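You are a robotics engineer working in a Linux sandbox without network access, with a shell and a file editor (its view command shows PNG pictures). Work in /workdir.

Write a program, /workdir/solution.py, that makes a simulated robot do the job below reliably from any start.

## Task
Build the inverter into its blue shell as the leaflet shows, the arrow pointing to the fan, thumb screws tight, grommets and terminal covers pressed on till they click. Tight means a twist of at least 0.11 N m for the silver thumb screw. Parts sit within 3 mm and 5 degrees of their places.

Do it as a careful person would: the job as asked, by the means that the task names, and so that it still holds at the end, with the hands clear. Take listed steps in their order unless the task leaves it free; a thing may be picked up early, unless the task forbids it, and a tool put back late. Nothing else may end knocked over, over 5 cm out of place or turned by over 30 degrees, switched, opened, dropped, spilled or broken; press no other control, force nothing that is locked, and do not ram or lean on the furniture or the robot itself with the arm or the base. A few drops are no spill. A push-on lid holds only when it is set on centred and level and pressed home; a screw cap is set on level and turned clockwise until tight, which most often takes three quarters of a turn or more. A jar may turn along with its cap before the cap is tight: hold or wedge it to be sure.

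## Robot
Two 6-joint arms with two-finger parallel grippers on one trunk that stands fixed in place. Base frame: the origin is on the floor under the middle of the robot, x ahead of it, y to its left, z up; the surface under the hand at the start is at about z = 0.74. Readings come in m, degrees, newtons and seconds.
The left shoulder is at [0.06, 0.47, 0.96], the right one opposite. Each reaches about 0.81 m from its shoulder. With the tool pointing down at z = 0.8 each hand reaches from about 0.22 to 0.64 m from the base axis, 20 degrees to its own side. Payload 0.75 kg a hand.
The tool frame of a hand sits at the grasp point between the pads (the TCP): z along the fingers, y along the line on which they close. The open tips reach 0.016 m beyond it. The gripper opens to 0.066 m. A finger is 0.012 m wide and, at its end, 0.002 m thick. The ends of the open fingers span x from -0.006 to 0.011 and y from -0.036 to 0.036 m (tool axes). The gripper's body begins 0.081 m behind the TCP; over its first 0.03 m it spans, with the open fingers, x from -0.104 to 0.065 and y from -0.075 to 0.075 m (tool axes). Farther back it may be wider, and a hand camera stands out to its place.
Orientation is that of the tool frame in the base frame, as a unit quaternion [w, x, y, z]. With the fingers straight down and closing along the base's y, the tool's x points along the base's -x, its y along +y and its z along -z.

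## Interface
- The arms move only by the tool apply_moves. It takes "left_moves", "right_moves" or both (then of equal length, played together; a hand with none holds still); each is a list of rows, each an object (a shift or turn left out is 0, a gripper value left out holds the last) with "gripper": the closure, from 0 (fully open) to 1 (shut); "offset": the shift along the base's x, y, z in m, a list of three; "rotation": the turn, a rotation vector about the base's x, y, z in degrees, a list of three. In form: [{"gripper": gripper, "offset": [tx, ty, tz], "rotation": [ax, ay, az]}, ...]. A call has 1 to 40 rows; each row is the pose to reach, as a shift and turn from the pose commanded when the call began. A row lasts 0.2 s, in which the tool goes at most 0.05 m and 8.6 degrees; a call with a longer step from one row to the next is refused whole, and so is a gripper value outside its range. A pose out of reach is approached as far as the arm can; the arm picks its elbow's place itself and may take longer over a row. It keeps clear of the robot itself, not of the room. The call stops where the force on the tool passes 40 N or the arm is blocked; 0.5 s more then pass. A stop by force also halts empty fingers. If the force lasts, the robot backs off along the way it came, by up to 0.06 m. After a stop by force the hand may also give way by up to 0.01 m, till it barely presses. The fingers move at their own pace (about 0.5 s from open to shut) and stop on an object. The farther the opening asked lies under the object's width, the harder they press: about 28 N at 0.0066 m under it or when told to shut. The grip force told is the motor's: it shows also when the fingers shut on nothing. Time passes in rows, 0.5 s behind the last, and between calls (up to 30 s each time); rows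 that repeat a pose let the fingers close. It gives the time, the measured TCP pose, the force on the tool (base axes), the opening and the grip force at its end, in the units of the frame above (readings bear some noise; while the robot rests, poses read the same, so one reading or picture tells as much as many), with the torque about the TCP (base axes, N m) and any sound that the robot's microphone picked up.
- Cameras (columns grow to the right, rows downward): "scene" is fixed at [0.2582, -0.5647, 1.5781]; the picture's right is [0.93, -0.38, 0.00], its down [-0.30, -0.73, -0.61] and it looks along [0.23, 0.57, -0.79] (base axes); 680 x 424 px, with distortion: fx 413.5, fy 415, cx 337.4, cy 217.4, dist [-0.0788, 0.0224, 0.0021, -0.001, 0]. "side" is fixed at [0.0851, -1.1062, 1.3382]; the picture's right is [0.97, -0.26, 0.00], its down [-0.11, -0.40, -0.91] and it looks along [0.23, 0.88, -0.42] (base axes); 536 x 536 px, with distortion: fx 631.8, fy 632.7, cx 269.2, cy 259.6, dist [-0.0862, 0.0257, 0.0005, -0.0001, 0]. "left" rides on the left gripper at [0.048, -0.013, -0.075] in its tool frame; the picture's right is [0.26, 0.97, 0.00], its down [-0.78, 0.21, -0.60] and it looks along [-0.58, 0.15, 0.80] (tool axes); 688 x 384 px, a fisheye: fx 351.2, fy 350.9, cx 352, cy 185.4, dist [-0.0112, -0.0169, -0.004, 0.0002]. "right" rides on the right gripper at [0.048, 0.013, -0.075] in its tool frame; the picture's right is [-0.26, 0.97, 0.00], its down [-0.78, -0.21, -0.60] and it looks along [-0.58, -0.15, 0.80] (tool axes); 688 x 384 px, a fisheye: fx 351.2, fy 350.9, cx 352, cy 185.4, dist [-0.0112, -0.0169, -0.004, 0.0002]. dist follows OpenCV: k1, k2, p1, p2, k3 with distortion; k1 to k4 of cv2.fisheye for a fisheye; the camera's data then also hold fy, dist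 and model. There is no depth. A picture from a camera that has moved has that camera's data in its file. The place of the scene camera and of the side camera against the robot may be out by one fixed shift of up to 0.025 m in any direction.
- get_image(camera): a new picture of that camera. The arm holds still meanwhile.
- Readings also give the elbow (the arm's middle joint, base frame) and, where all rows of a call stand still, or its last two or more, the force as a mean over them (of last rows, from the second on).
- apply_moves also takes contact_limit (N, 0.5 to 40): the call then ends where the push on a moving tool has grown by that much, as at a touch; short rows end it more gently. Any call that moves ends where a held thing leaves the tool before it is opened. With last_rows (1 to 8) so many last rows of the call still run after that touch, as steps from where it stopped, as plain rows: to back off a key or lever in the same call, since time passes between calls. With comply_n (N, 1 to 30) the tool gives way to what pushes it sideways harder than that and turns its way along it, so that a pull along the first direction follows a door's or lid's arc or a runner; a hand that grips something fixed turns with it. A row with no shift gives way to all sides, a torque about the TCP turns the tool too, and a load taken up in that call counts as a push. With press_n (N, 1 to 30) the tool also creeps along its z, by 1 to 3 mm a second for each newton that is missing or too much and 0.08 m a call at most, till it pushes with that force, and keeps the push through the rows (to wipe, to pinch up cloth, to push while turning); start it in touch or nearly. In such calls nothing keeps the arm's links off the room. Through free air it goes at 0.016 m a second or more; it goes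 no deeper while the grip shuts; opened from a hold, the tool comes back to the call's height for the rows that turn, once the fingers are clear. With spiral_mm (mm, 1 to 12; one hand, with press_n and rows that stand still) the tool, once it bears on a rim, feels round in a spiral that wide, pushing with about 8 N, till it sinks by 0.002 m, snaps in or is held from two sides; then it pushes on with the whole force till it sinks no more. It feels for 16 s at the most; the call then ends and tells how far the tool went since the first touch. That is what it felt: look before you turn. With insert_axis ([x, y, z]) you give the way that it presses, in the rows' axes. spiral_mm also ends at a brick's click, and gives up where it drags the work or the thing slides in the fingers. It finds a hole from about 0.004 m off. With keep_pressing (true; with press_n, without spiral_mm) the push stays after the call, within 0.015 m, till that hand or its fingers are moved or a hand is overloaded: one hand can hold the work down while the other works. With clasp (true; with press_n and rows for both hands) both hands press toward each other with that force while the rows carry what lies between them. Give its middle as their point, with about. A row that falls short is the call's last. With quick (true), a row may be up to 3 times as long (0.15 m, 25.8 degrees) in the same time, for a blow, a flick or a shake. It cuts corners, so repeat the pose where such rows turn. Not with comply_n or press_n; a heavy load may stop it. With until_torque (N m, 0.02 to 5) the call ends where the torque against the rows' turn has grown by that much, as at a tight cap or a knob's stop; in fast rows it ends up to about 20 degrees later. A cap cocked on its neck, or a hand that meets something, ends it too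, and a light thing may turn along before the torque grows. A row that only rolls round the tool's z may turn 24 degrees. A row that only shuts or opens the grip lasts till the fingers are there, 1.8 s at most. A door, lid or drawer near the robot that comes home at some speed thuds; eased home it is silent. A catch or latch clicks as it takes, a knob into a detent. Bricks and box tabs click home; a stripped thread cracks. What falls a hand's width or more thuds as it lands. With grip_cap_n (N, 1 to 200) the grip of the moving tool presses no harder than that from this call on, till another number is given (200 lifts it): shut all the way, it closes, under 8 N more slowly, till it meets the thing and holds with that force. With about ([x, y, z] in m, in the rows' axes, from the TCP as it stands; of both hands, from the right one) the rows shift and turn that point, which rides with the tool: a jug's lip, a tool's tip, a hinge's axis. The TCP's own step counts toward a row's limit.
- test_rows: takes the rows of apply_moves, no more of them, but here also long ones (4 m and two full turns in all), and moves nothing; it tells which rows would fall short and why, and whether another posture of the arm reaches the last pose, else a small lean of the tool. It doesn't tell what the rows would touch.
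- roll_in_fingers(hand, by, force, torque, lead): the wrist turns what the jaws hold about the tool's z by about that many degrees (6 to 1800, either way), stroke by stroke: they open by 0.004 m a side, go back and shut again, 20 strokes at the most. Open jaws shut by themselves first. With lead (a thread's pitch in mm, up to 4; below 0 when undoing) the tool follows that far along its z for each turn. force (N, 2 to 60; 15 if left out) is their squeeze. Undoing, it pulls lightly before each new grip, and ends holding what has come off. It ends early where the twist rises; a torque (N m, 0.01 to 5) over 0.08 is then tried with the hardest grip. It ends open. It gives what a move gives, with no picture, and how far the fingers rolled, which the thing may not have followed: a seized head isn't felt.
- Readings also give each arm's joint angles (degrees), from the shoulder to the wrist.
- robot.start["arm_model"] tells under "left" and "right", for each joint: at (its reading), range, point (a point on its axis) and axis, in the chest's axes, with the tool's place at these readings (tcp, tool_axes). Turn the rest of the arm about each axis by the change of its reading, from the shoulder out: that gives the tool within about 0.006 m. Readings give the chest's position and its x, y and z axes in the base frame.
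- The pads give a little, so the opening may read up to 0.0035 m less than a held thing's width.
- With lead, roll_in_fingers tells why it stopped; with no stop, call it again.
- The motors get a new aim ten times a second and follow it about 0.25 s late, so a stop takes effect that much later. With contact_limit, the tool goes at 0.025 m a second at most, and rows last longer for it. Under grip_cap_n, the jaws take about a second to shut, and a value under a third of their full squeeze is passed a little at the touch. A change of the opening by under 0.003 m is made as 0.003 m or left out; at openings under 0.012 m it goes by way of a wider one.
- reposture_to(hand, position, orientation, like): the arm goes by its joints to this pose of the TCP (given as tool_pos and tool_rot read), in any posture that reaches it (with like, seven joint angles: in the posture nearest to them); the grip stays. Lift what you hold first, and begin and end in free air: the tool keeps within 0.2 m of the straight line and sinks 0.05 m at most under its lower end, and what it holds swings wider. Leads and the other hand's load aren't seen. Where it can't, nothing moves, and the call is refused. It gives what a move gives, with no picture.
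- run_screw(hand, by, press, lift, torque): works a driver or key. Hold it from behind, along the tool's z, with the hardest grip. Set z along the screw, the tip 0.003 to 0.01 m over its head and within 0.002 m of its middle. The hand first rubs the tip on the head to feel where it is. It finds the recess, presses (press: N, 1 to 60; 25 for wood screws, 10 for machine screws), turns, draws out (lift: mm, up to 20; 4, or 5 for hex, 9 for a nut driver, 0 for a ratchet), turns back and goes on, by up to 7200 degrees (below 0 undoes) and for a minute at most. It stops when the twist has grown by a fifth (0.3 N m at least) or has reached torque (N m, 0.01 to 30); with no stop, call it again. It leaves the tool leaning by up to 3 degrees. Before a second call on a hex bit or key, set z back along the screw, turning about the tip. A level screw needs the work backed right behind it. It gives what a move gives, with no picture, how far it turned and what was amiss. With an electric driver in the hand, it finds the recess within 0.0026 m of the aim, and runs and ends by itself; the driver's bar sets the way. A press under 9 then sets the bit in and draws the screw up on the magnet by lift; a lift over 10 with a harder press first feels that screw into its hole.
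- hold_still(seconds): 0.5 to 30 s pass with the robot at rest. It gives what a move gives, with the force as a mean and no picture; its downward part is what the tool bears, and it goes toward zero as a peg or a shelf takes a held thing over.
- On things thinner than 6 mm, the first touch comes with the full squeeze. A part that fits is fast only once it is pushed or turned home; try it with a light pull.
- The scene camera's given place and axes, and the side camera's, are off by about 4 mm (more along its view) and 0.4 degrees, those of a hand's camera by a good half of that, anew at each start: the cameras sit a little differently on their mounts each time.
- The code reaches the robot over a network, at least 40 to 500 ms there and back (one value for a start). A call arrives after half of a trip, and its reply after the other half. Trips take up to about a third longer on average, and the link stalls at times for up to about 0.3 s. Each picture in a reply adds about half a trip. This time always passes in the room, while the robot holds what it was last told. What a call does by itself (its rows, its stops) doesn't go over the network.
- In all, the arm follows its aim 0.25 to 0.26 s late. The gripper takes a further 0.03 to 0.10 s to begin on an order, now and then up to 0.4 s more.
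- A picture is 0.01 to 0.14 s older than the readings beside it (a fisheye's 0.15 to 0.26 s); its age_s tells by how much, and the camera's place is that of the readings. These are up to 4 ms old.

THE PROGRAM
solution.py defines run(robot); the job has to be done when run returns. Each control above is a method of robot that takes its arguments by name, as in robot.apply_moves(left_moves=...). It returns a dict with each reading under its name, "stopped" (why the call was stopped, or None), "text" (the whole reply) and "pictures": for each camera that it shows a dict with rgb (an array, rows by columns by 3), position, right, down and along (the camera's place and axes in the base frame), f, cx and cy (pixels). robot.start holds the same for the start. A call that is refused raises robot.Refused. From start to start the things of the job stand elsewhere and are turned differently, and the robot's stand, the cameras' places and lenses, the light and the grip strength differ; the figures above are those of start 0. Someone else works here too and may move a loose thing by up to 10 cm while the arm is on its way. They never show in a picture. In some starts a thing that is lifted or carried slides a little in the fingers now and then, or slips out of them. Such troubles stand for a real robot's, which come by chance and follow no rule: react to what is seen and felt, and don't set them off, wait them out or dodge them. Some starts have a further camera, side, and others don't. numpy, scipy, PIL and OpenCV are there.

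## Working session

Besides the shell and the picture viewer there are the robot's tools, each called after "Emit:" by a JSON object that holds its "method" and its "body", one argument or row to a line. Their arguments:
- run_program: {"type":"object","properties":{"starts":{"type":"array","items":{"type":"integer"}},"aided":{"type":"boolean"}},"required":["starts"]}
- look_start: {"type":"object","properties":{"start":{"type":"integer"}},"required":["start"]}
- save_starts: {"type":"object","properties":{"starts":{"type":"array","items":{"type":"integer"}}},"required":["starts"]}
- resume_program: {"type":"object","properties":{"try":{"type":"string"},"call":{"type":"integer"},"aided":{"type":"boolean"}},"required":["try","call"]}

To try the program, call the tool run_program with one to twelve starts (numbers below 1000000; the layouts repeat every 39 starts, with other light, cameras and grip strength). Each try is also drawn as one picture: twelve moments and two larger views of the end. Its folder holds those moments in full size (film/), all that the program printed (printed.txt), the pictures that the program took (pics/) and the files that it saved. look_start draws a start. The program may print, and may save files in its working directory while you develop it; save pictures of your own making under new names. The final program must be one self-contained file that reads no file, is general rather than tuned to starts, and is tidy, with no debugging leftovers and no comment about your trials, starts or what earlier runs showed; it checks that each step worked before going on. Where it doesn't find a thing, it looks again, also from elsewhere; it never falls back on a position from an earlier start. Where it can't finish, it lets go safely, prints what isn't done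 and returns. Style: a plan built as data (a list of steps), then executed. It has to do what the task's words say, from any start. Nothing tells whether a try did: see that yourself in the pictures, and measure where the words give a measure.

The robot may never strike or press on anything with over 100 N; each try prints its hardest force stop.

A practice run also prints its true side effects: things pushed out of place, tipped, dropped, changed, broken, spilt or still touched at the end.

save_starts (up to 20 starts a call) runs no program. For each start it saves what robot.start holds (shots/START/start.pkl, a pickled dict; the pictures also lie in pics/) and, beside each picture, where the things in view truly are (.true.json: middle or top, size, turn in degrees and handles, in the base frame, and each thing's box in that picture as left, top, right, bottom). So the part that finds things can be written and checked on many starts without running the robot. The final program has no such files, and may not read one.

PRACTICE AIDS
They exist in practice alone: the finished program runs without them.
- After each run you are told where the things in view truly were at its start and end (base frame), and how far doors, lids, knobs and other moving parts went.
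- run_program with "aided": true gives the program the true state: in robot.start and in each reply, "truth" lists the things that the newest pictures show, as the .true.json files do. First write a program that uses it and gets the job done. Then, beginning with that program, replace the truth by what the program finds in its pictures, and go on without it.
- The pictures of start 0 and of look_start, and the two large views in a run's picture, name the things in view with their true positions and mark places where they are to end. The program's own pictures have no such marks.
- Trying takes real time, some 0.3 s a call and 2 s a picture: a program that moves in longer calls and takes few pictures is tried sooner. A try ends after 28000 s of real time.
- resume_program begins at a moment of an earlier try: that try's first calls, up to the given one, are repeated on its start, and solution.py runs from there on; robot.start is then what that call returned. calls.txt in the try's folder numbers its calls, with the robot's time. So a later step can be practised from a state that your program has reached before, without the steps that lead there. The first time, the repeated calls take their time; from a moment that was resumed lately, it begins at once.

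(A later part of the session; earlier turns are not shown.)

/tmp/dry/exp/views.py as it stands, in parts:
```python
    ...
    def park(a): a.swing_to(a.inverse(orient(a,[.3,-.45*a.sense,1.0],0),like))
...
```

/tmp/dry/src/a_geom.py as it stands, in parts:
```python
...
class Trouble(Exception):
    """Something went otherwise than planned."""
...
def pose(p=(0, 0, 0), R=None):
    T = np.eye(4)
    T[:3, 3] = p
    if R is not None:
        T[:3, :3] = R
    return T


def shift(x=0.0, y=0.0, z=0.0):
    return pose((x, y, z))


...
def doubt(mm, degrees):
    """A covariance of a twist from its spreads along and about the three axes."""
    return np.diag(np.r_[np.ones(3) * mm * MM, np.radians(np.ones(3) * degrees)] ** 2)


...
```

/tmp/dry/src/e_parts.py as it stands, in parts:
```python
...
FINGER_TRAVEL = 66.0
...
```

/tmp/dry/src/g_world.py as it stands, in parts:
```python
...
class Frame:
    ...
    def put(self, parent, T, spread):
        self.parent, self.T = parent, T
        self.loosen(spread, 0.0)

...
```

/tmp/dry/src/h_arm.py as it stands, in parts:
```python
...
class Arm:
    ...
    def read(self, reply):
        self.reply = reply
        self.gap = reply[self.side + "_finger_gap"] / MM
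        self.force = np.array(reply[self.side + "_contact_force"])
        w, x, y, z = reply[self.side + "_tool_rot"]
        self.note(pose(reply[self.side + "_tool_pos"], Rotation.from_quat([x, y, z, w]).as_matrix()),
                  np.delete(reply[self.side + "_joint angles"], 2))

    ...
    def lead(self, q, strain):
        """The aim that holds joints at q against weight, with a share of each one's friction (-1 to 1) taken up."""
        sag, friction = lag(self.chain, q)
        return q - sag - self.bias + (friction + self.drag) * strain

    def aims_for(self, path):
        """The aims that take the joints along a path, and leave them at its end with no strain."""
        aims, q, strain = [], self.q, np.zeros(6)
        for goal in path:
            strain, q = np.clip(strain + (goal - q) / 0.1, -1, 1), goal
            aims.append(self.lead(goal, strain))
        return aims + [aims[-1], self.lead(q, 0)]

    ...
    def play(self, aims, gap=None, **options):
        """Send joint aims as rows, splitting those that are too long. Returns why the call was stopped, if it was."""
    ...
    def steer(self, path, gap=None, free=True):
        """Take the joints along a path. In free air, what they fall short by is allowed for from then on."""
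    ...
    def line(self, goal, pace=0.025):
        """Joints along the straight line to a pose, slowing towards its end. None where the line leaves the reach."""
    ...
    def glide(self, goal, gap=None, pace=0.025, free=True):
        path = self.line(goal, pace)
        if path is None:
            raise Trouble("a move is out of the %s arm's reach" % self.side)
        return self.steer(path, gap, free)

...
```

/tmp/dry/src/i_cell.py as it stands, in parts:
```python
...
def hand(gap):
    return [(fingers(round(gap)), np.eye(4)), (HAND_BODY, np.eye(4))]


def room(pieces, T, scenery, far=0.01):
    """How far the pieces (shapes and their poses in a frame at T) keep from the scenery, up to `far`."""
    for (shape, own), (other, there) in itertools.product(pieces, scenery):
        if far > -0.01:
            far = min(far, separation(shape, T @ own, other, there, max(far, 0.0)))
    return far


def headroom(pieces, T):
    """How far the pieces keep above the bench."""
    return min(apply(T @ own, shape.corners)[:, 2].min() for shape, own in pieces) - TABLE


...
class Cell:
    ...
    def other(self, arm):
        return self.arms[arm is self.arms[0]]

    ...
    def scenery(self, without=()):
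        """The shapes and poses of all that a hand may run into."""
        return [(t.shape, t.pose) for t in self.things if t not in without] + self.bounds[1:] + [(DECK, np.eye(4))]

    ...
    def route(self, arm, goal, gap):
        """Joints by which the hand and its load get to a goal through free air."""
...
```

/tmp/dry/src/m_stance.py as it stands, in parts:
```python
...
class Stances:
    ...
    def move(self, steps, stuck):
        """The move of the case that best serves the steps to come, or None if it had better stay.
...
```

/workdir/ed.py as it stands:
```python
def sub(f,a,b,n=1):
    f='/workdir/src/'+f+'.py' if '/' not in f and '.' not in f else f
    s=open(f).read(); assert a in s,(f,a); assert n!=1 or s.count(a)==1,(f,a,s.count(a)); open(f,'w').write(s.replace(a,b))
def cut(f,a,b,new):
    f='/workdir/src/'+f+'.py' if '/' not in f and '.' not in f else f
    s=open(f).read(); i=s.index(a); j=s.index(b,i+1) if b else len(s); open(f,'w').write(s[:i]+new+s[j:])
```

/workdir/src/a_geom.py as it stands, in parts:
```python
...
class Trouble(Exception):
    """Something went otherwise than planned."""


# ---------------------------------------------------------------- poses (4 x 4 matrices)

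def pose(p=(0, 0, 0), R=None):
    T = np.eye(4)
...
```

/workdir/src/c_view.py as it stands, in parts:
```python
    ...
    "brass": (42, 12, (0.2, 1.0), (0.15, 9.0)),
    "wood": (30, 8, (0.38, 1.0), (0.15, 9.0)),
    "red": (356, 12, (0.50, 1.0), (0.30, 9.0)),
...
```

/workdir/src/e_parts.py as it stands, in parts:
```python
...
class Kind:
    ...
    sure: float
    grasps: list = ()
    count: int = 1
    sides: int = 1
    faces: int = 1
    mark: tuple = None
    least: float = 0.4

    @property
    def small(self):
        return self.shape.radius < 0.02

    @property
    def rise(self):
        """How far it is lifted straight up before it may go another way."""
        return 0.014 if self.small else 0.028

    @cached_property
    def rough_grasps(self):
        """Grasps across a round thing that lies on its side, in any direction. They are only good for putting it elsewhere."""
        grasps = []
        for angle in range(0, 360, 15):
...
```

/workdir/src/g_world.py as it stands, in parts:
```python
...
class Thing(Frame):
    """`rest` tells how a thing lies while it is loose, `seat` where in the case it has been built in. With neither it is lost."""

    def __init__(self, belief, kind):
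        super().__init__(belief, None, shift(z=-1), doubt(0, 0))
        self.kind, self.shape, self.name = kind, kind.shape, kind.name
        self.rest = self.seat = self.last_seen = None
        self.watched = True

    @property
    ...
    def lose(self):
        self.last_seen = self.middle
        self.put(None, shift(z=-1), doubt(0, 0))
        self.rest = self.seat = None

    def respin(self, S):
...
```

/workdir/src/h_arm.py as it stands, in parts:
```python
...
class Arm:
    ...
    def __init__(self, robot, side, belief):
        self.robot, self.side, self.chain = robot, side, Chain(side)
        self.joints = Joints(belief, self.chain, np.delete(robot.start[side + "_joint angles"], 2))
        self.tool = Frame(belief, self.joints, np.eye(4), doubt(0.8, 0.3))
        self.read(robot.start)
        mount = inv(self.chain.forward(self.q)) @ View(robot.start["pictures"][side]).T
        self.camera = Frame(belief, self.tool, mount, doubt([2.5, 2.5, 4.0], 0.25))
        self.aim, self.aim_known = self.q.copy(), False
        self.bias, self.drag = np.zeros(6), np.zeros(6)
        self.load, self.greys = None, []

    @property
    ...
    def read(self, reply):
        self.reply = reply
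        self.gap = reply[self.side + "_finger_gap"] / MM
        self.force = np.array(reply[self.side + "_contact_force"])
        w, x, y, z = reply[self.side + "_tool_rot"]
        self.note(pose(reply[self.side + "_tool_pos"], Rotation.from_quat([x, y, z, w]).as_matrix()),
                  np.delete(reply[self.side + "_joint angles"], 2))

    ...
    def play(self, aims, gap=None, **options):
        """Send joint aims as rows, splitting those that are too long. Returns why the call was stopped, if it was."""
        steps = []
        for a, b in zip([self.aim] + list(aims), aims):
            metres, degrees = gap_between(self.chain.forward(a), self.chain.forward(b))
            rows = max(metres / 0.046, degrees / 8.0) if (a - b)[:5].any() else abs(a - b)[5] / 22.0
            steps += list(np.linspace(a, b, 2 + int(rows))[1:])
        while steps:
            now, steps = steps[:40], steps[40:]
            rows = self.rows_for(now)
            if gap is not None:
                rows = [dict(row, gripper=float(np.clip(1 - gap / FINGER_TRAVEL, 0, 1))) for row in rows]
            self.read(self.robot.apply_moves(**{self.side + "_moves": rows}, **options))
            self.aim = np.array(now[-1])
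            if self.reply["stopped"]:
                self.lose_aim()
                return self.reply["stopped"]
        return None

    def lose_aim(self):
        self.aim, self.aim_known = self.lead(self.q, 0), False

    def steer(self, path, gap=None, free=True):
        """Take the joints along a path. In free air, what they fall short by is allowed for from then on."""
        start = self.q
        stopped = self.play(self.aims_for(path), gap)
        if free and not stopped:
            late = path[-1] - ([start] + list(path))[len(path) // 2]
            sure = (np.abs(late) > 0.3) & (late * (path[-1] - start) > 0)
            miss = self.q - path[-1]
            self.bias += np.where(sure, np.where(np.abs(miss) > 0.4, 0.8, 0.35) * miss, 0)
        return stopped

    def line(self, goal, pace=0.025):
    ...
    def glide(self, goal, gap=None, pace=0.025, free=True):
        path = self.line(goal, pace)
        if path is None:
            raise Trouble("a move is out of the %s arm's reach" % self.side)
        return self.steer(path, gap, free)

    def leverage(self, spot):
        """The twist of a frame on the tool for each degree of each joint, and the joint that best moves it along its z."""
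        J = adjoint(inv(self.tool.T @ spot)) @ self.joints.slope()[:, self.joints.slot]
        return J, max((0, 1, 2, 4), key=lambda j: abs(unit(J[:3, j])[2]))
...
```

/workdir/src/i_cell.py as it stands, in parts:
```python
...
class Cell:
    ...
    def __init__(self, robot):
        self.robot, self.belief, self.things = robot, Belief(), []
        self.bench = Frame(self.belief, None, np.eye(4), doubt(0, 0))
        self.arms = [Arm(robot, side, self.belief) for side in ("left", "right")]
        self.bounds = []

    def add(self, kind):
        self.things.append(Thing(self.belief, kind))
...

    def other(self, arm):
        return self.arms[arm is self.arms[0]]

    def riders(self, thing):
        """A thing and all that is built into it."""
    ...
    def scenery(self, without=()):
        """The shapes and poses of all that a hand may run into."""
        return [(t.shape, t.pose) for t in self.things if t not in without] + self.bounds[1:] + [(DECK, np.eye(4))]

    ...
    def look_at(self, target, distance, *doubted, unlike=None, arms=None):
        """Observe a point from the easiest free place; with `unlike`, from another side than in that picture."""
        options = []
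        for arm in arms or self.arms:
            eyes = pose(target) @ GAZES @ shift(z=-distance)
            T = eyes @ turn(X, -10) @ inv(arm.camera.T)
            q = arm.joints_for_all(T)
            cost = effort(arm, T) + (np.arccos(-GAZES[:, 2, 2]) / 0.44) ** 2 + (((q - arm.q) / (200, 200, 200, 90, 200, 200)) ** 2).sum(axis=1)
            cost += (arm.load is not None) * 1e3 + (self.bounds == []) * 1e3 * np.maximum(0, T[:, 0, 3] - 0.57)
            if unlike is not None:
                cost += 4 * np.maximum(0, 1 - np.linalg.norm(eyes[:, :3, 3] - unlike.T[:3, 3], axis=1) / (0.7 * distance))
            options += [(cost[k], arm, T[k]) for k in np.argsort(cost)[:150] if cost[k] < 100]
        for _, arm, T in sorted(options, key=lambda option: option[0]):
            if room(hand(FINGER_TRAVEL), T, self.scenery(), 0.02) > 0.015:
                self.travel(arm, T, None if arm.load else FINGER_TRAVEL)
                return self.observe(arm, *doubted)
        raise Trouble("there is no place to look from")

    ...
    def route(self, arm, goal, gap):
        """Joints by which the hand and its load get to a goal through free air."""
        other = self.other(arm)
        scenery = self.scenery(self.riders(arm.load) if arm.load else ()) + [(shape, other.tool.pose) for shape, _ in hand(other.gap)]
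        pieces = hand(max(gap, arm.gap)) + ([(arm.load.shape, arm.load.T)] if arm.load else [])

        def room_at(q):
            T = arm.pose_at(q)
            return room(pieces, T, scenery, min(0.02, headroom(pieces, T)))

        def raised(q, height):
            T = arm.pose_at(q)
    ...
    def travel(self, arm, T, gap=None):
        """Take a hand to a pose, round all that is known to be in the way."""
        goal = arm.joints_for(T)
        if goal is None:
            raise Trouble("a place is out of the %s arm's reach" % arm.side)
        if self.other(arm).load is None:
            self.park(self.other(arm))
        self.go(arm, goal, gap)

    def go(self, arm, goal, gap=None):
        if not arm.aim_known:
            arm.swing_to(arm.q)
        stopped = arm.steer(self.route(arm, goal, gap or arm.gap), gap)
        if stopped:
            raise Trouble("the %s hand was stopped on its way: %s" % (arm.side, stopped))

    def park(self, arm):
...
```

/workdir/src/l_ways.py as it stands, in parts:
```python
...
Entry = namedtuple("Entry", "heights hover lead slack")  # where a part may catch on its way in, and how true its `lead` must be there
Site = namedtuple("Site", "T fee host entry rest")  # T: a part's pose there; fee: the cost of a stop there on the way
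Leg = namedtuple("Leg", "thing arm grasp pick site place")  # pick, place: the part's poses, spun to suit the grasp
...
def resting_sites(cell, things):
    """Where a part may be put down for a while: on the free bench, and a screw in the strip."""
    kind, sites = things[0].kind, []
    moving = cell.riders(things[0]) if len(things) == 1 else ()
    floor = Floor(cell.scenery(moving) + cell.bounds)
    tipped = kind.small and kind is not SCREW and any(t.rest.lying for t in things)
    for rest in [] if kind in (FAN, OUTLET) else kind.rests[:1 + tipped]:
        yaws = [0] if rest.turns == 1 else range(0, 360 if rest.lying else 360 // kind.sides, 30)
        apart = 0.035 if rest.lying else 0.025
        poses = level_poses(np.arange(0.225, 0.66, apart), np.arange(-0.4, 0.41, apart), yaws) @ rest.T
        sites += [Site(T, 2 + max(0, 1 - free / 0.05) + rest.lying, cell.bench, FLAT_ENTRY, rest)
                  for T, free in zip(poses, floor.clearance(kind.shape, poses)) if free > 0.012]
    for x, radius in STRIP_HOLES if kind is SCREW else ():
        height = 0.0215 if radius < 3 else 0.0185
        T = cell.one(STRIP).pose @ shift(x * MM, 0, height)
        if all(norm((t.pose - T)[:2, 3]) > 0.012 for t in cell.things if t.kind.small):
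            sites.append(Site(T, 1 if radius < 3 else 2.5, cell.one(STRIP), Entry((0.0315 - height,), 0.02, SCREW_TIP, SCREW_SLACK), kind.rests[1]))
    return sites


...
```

```bash
cd /workdir; cat exp/e7.py; grep -v "^ o" runs/025*/log.txt | cut -c1-230 | head -40; grep -v "^ o" runs/026*/log.txt | cut -c1-200 | head -70
```

```text
def run(robot):
    watch(robot); robot.apply_moves(left_moves=[{'offset':[0,0,.015*k]} for k in range(1,7)])
    cell,P=setup(robot); shell=P['lower'][0]; up=P['upper'][0]; L,R=cell.arms; up.attach(shell)
    th=max(P['screw'],key=lambda t:t.pose[0,3]); tr=lambda: true_near('screw',th.pose[:3,3])
    seat=min([shift(a*.101,b*.0375,.031+.0075) for a,b in CORNERS],key=lambda h:norm(((up.pose@h)-th.pose)[:2,3]))
    th.put(up,seat@shift(z=.0005),doubt([.5,.5,.7],[.5,.5,.1]))
    for dx,roll in ((0,-60),(3,0),(0,60)):
        top=[Grasp(turn(X,180)@shift(-dx*MM,0,.0055-.016),14.8,28,0)]
        w=best_way(cell,th,top,spins(up.pose@seat@shift(z=.002),12),spins(up.pose@seat@shift(z=.002),12),scenery=[(up.shape,up.pose)])
        a=w.arm; e6=np.eye(6)[5]*a.chain.sense
        q=w.pick.q.copy(); d=a.chain.sense*(roll*a.chain.sense-q[5]); q[5]=roll*a.chain.sense
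        rel0=inv(up.pose)@w.pick.pose@turn(Z,-d)@shift(z=-.002); g=lambda d: up.pose@rel0@top[0].T@shift(z=-d)
        note('turn',a.side,q.round()); cell.travel(a,a.joints_for(g(.03),q),28); cell.observe(a); a.glide(g(.015)); cell.observe(a); a.glide(g(0),pace=.005); tips=shift(z=.01)@turn(X,180)
        a.settle(g(0)@tips,tips,(.5,.5,.5,1,1,5)); cell.observe(a); say('   ',tr())
        a.grip(0); say(a.gap,a.reply['left_grasp_force'])
        for j in range(14):
            a.play([a.aim+e6*2]*2); r=a.reply; cell.observe(a)
            say(j,'%.1f %.2f/%.2f'%(a.q[5],(a.aim-a.q)[5]*a.chain.sense,r[a.side+'_moment'][2]),a.force,a.gap,apply(inv(up.pose@seat)@a.tool.pose,[0,0,.016])*1e3,tr(),true_near('lower',up.pose[:3,3]))
            if r['stopped']: break
        a.grip(28); cell.observe(a); say('released',tr())
        a.glide(shift(z=.04)@a.tool.pose,free=False); cell.observe(a)
0 -62.0 0.07 [9.6, -7.9, 5.9] [432.9  49.7 826.5] 0.0132 ([0.43, 0.044, 0.803], -41.0, 0) None False
1 -65.8 0.05 [-3.4, 6.2, 0.3] [432.6  49.8 826.6] 0.013 ([0.43, 0.044, 0.803], -44.0, 0) None False
2 -69.7 0.04 [-4.4, 8.1, -0.5] [432.   49.8 826.6] 0.0132 ([0.429, 0.045, 0.803], -47.0, 0) None False
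3 -73.8 0.09 [2.6, -0.1, 1.9] [432.1  49.6 826.6] 0.0132 ([0.429, 0.045, 0.803], -50.0, 0) None False
4 -77.9 0.06 [-8.9, 13.1, 0.7] [430.8  50.2 827.1] 0.0132 ([0.427, 0.045, 0.803], -53.0, 0) None False
5 -81.8 0.07 [-5.1, 8.1, -0.5] [430.7  50.  827. ] 0.0132 ([0.427, 0.045, 0.803], -56.0, 0) None False
6 -85.8 0.09 [-4.4, 6.7, 0.1] [430.7  49.8 826.9] 0.0132 ([0.427, 0.045, 0.803], -58.0, 0) None False
7 -89.8 0.1 [-2.7, 4.3, -0.4] [430.6  49.7 826.7] 0.0132 ([0.427, 0.045, 0.803], -60.0, 0) None False
8 -94.0 0.12 [-10.2, 12.5, 0.0] [430.   48.9 828.4] 0.0132 ([0.426, 0.045, 0.804], -63.0, 0) None False
9 -97.6 0.1 [-1.7, 3.9, -0.2] [430.3  48.6 828.2] 0.0132 ([0.427, 0.045, 0.804], -65.0, 0) None False
10 -102.1 0.14 [3.2, 0.9, -0.4] [430.3  48.1 828.3] 0.013 ([0.426, 0.045, 0.804], -68.0, 0) None False
11 -106.2 0.09 [-11.6, 13.5, -1.1] [430.2  48.6 827.8] 0.013 ([0.426, 0.045, 0.804], -69.0, 0) None False
12 -110.5 0.02 [-0.2, 1.6, 0.0] [430.4  49.1 827.8] 0.013 ([0.425, 0.045, 0.803], -69.0, 0) None False
13 -114.5 0.02 [-10.9, 15.0, -0.2] [429.9  49.2 828.3] 0.0126 ([0.424, 0.046, 0.804], -69.0, 0) None False
14 -118.4 0.04 [-1.0, 2.3, 0.3] [430.   49.3 828.1] 0.0126 ([0.424, 0.046, 0.804], -69.0, 0) None False
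15 -122.5 -0.05 [0.6, 1.3, -0.3] [430.2  49.4 828. ] 0.0 ([0.323, 0.105, 0.747], 103.0, 90) stopped in row 2 (left hand): the held thing left the tool; the commanded pose is now the measured one False
== calib
== turn left [50. 50. 56. -1. 75. 60.]
  settle n=1 left=0.94 [-0.16 -0.03  0.47 -0.28  0.02  0.1 ]
    ([0.416, 0.045, 0.803], -64.0, 0)
13.2 33.0
0 59.0 0.62/0.14 [-7.5  8.4  0. ] 13.2 [-0.14 -0.35 -4.73] ([0.416, 0.044, 0.803], -65.0, 0) ([0.386, -0.059, 0.769], 95.0, 0)
1 56.9 0.56/0.12 [ 6.7 -7.3  3.6] 13.2 [-0.11 -0.09 -4.87] ([0.416, 0.044, 0.803], -65.0, 0) ([0.386, -0.059, 0.769], 94.0, 0)
2 54.9 0.51/0.14 [-10.1  12.3   0.4] 13.2 [ 0.25 -0.56 -3.5 ] ([0.416, 0.044, 0.804], -66.0, 0) ([0.386, -0.059, 0.77], 94.0, 0)
3 52.9 0.60/0.14 [-2.9  3.5 -0.1] 13.2 [ 0.17  0.49 -4.69] ([0.417, 0.044, 0.803], -67.0, 0) ([0.387, -0.059, 0.769], 94.0, 0)
4 51.0 0.63/0.18 [-6.8  7.7  0. ] 13.2 [-0.14 -0.14 -4.71] ([0.416, 0.044, 0.803], -69.0, 0) ([0.386, -0.059, 0.769], 94.0, 0)
5 48.7 0.40/0.16 [-3.3  3.  -0.4] 13.4 [-0.08 -0.02 -4.72] ([0.416, 0.044, 0.803], -70.0, 0) ([0.386, -0.059, 0.769], 94.0, 0)
6 47.2 0.86/0.15 [-6.1  7.4  0.3] 13.4 [-0.08 -0.05 -4.59] ([0.416, 0.044, 0.803], -71.0, 0) ([0.386, -0.059, 0.769], 94.0, 0)
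7 45.4 1.04/0.14 [-5.4  7.5 -1.1] 13.2 [-0.03 -0.11 -4.5 ] ([0.416, 0.044, 0.803], -72.0, 0) ([0.386, -0.059, 0.769], 94.0, 0)
8 43.1 0.71/0.16 [-8.4  8.5  0.7] 13.4 [ 0.01 -0.13 -4.46] ([0.416, 0.044, 0.803], -73.0, 0) ([0.386, -0.059, 0.769], 94.0, 0)
9 41.1 0.77/0.14 [-6.8  7.8 -0.2] 13.4 [-0.02 -0.26 -4.44] ([0.416, 0.045, 0.803], -74.0, 0) ([0.386, -0.059, 0.769], 94.0, 0)
10 38.8 0.44/0.13 [-2.7  3.5  0.2] 13.4 [ 0.04 -0.13 -4.4 ] ([0.416, 0.045, 0.803], -75.0, 0) ([0.386, -0.059, 0.769], 94.0, 0)
11 37.0 0.63/0.18 [-7.3  8.4  1. ] 13.4 [-0.2  -0.61 -4.34] ([0.415, 0.045, 0.803], -76.0, 0) ([0.386, -0.059, 0.769], 95.0, 0)
12 34.7 0.36/0.10 [ 6.3 -8.6  2.9] 13.4 [ 0.19 -0.12 -4.4 ] ([0.416, 0.045, 0.803], -77.0, 0) ([0.386, -0.059, 0.769], 95.0, 0)
13 33.2 0.85/0.17 [-4.   5.6 -1.1] 13.4 [ 0.   -0.51 -4.22] ([0.415, 0.045, 0.803], -77.0, 0) ([0.386, -0.059, 0.769], 95.0, 0)
released ([0.415, 0.045, 0.803], -77.0, 0)
== turn left [50. 51. 55. -1. 75.  0.]
  settle n=3 left=1.10 [-0.55  0.47 -0.18  0.05  0.73  0.02]
    ([0.415, 0.045, 0.803], -77.0, 0)
13.4 32.7
0 -0.9 1.02/0.12 [ 5.6 -5.9  1.2] 13.4 [ 2.98  1.44 -5.7 ] ([0.415, 0.045, 0.803], -77.0, 0) ([0.386, -0.059, 0.769], 95.0, 0)
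1 -3.7 0.23/0.07 [-3.   2.8 -0.6] 13.4 [ 2.71  1.17 -5.93] ([0.415, 0.045, 0.803], -78.0, 0) ([0.386, -0.059, 0.769], 95.0, 0)
2 -5.2 0.67/0.14 [-0.3 -0.3 -0.6] 13.4 [ 2.87  1.09 -5.87] ([0.415, 0.045, 0.803], -78.0, 0) ([0.386, -0.059, 0.769], 95.0, 0)
3 -7.7 0.22/0.05 [ 5.4 -6.4  0.2] 13.2 [ 3.28  0.95 -5.84] ([0.415, 0.045, 0.803], -78.0, 0) ([0.386, -0.059, 0.769], 95.0, 0)
4 -9.6 0.33/0.06 [-0.6 -0.9  0.6] 13.4 [ 3.44  1.09 -5.78] ([0.415, 0.045, 0.803], -78.0, 0) ([0.386, -0.059, 0.769], 95.0, 0)
5 -11.2 0.72/0.08 [-0.4 -0.2  0.3] 13.2 [ 3.44  1.04 -5.82] ([0.415, 0.045, 0.803], -78.0, 0) ([0.386, -0.059, 0.769], 95.0, 0)
6 -13.6 0.29/0.09 [ 7.  -9.2  0.5] 13.2 [ 4.02  1.08 -5.9 ] ([0.415, 0.045, 0.803], -78.0, 0) ([0.386, -0.059, 0.769], 95.0, 0)
7 -15.6 0.34/0.11 [ 5.6 -7.4  0.8] 13.2 [ 3.12  0.76 -5.8 ] ([0.414, 0.046, 0.803], -78.0, 0) ([0.386, -0.058, 0.769], 95.0, 0)
8 -17.1 0.84/0.17 [-3.7  3.3  0.6] 13.2 [ 3.28  0.66 -5.78] ([0.414, 0.046, 0.803], -79.0, 0) ([0.386, -0.058, 0.769], 95.0, 0)
9 -19.1 0.85/0.14 [-4.1  4.3 -0.1] 13.2 [ 3.39  0.81 -5.63] ([0.415, 0.046, 0.803], -79.0, 0) ([0.386, -0.058, 0.769], 95.0, 0)
10 -21.2 0.66/0.13 [ 4.4 -6.9  0.4] 13.4 [ 3.57  0.85 -5.72] ([0.415, 0.046, 0.803], -80.0, 0) ([0.386, -0.058, 0.769], 95.0, 0)
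11 -23.0 0.85/0.21 [ 1.5 -4.4  0.5] 13.4 [ 3.71  0.72 -5.73] ([0.415, 0.046, 0.803], -82.0, 0) ([0.386, -0.058, 0.769], 95.0, 0)
12 -25.2 0.68/0.19 [ 2.1 -4.5  0.7] 13.2 [ 3.83  0.56 -5.71] ([0.415, 0.046, 0.803], -83.0, 0) ([0.386, -0.058, 0.769], 95.0, 0)
13 -26.8 1.06/0.21 [ 1.7 -4.3  0.2] 13.2 [ 3.92  0.35 -5.74] ([0.415, 0.046, 0.803], -84.0, 0) ([0.386, -0.058, 0.769], 95.0, 0)
released ([0.415, 0.046, 0.803], -84.0, 0)
== turn left [ 50.  50.  56.  -1.  75. -60.]
  settle n=5 left=1.08 [ 0.38  0.54 -0.1   0.6  -0.33  0.24]
    ([0.415, 0.046, 0.803], -84.0, 0)
13.4 32.8
0 -60.9 0.87/0.12 [-3.5  4.2  0.3] 13.4 [-0.32 -0.46 -5.36] ([0.414, 0.046, 0.803], -85.0, 0) ([0.386, -0.058, 0.769], 95.0, 0)
1 -63.0 0.76/0.10 [ 3.9 -2.5 -0.7] 13.4 [-0.29 -0.5  -5.27] ([0.415, 0.046, 0.803], -85.0, 0) ([0.386, -0.058, 0.769], 95.0, 0)
2 -65.3 0.45/0.12 [-2.   4.2 -0.7] 13.4 [-0.22 -0.51 -5.38] ([0.415, 0.046, 0.803], -86.0, 0) ([0.386, -0.058, 0.769], 95.0, 0)
3 -67.2 0.61/0.09 [-4.8  4.2  0. ] 13.4 [-0.54 -1.1  -5.44] ([0.414, 0.046, 0.803], -86.0, 0) ([0.385, -0.058, 0.769], 95.0, 0)
4 -69.4 0.39/0.15 [ 2.8 -4.7  1.3] 13.4 [-0.27 -0.84 -5.42] ([0.414, 0.046, 0.803], -87.0, 0) ([0.385, -0.058, 0.769], 95.0, 0)
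5 -71.5 0.32/0.12 [ 3.4 -4.   1. ] 13.4 [-0.06 -0.94 -5.36] ([0.414, 0.046, 0.803], -87.0, 0) ([0.385, -0.058, 0.769], 95.0, 0)
6 -73.4 0.37/0.05 [-0.9  0.8 -0.6] 13.4 [-0.13 -0.9  -5.34] ([0.414, 0.046, 0.803], -87.0, 0) ([0.385, -0.058, 0.769], 95.0, 0)
7 -75.6 0.19/0.04 [-0.5 -0.7  0.4] 13.4 [-0.22 -0.75 -5.37] ([0.414, 0.046, 0.803], -87.0, 0) ([0.385, -0.058, 0.769], 95.0, 0)
8 -77.8 0.03/0.02 [-2.7  3.4  0.6] 13.2 [-0.32 -0.68 -5.31] ([0.414, 0.046, 0.803], -87.0, 0) ([0.385, -0.058, 0.769], 95.0, 0)
9 -79.5 0.31/0.06 [-3.4  3.5  0.4] 13.4 [-0.38 -0.51 -5.31] ([0.414, 0.046, 0.803], -87.0, 0) ([0.385, -0.058, 0.769], 95.0, 0)
10 -81.4 0.37/0.06 [-2.9  2.9 -1.1] 13.2 [-0.4  -0.5  -5.32] ([0.414, 0.046, 0.803], -87.0, 0) ([0.385, -0.058, 0.769], 95.0, 0)
11 -83.2 0.55/0.10 [ 0.2 -1.1 -0.4] 13.2 [-0.49 -0.39 -5.28] ([0.414, 0.046, 0.803], -87.0, 0) ([0.385, -0.058, 0.769], 95.0, 0)
12 -85.4 0.38/0.13 [-2.4  2.3  0.2] 13.2 [-0.34 -0.4  -5.28] ([0.414, 0.046, 0.803], -87.0, 0) ([0.385, -0.058, 0.769], 95.0, 0)
13 -87.2 0.63/0.15 [-3.4  3.5  0.8] 13.2 [-0.31 -0.38 -5.32] ([0.414, 0.046, 0.803], -88.0, 0) ([0.385, -0.058, 0.769], 95.0, 0)
released ([0.414, 0.046, 0.803], -88.0, 0)
```

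```bash
cd /workdir; grep -l roll_in runs/*/calls.txt; grep -n "roll_in" exp/*.py | cut -c1-260; for r in $(grep -l roll_in runs/*/calls.txt); do grep -h "!!" $(dirname $r)/log.txt | cut -c1-400 | head -8; done; ls runs/026_start27 | head -8; tail -3 runs/026_start27/calls.txt | cut -c1-300
```

```text
runs/015_start27/calls.txt
exp/e5.py:30:            a.read(robot.roll_in_fingers(hand=a.side,by=1080,force=15,torque=.15,lead=.7)); a.lose_aim(); state(a,f'rolled {twist(inv(g(0))@a.tool.pose)*SIX}'); cell.observe(a)
   !! 363.8 fingers rolled: 0.0 | strokes: 0 | stopped: the jaws are shut, and hold nothing
   !! 366.9 fingers rolled: 0.0 | strokes: 0 | stopped: the jaws are shut, and hold nothing
   !! 369.9 fingers rolled: 0.0 | strokes: 0 | stopped: the jaws are shut, and hold nothing
   !! 372.9 fingers rolled: 0.0 | strokes: 0 | stopped: the jaws are shut, and hold nothing
   !! 522.9 fingers rolled: 381.0 | strokes: 4
   !! 564.5 stopped: the force on the tool changed by as much as was asked; the commanded pose is now the measured one | fingers rolled: 0.0 | strokes: 0
   !! 628.2 fingers rolled: 100.0 | strokes: 2 | stopped: the grip shut on nothing
   !! 631.0 fingers rolled: 0.0 | strokes: 0 | stopped: the jaws are shut, and hold nothing
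calls.txt
film
film.png
log.txt
nudges.txt
o001.jpg
o001.pkl
o002.jpg
482 785.1 s get_image
483 788.3 s apply_moves
484 788.5 s get_image
```

```bash
cd /workdir; cp -r src old/src_ctx6; cat > /tmp/e.py <<'EOF'
from ed import *
# ---- geometry
sub('a_geom','''    """Something went otherwise than planned."""
''','''    """Something went otherwise than planned."""


class Stopped(Trouble):
    """The robot broke off a move."""
''')
# ---- things
sub('g_world','''    @property
    def middle(self):''','''    @property
    def lost(self):
        return self.rest is None and self.parent is None

    @property
    def middle(self):''')
sub('g_world','''        self.last_seen = self.middle
        self.put(None, shift(z=-1), doubt(0, 0))
        self.rest = self.seat = None
''','''        self.last_seen, self.rest = self.middle, None
        self.put(None, shift(z=-1), doubt(0, 0))
''')
sub('g_world','''`seat` where in the case it has been built in. With neither it is lost."""''','''`seat` where in the case it has been built in."""''')
# ---- arm
sub('h_arm','''        self.load, self.greys = None, []
''','''        self.load = self.leg = self.partner = None
        self.greys = []
''')
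sub('h_arm','''        """Send joint aims as rows, splitting those that are too long. Returns why the call was stopped, if it was."""''',
'''        """Send joint aims as rows, splitting those that are too long."""''')
cut('h_arm','''            if self.reply["stopped"]:''','''    def steer(''','''            if self.reply["stopped"]:
                for arm in (self, self.partner):
                    arm.read(self.reply)
                    arm.aim, arm.aim_known = arm.lead(arm.q, 0), False
                raise Stopped("the %s hand was %s" % (self.side, self.reply["stopped"]))

    def relax(self):
        """Stay here, and press on nothing."""
        self.play([self.lead(self.q, 0)] * 2)

    def unload(self):
        self.load, self.bias, self.drag = None, np.zeros(6), np.zeros(6)

    @property
    def clicked(self):
        return any(line.startswith("heard") and ("snap" in line or "click" in line) for line in self.reply["text"].splitlines())

''')
sub('h_arm','''        stopped = self.play(self.aims_for(path), gap)
        if free and not stopped:''','''        self.play(self.aims_for(path), gap)
        if free:''')
sub('h_arm','''0.8, 0.35) * miss, 0)
        return stopped
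''','''0.8, 0.35) * miss, 0)
''')
sub('h_arm','''        return self.steer(path, gap, free)
''','''        self.steer(path, gap, free)

    def draw_back(self, distance):
        self.glide(self.tool.pose @ shift(z=-distance), pace=0.012, free=False)
''')
sub('h_arm','''        self.force = np.array(reply[self.side + "_contact_force"])
''','''        self.force, self.moment = (np.array(reply[self.side + key]) for key in ("_contact_force", "_moment"))
''')
# ---- cell
sub('i_cell','''        self.bounds = []

''','''        self.arms[0].partner, self.arms[1].partner = self.arms[::-1]
        self.bounds = []

''')
sub('i_cell','''    def other(self, arm):
        return self.arms[arm is self.arms[0]]

''','')
sub('i_cell','''[(t.shape, t.pose) for t in self.things if t not in without] + self.bounds[1:]''','''[(t.shape, t.pose) for t in self.things if t not in without and t.pose[2, 3] > 0] + self.bounds[1:]''')
sub('i_cell','''        other = self.other(arm)
''','''        other = arm.partner
''')
sub('i_cell','''        if self.other(arm).load is None:
            self.park(self.other(arm))''','''        if arm.partner.load is None:
            self.park(arm.partner)''')
sub('i_cell','''        stopped = arm.steer(self.route(arm, goal, gap or arm.gap), gap)
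        if stopped:
            raise Trouble("the %s hand was stopped on its way: %s" % (arm.side, stopped))
''','''        arm.steer(self.route(arm, goal, gap or arm.gap), gap)
''')
sub('i_cell','''            if room(hand(FINGER_TRAVEL), T, self.scenery(), 0.02) > 0.015:''','''            if headroom(hand(FINGER_TRAVEL), T) > 0.035 and room(hand(FINGER_TRAVEL), T, self.scenery(), 0.02) > 0.015:''')
# ---- ways
sub('l_ways','''Site = namedtuple("Site", "T fee host entry rest")''','''Site = namedtuple("Site", "T fee host entry rest seat", defaults=[None])''')
sub('l_ways','''any(t.rest.lying for t in things)''','''any(t.rest and t.rest.lying for t in things)''')
sub('e_parts','''"wood": ''','''"wood": ''') if 0 else None
sub('c_view','''"wood": (30, 8, (0.38, 1.0)''','''"wood": (30, 8, (0.32, 1.0)''')
EOF
python /tmp/e.py 2>&1 || PYTHONPATH=. python /tmp/e.py; grep -n "other(" src/*.py dry.py | head
```

```text
(no output)
```

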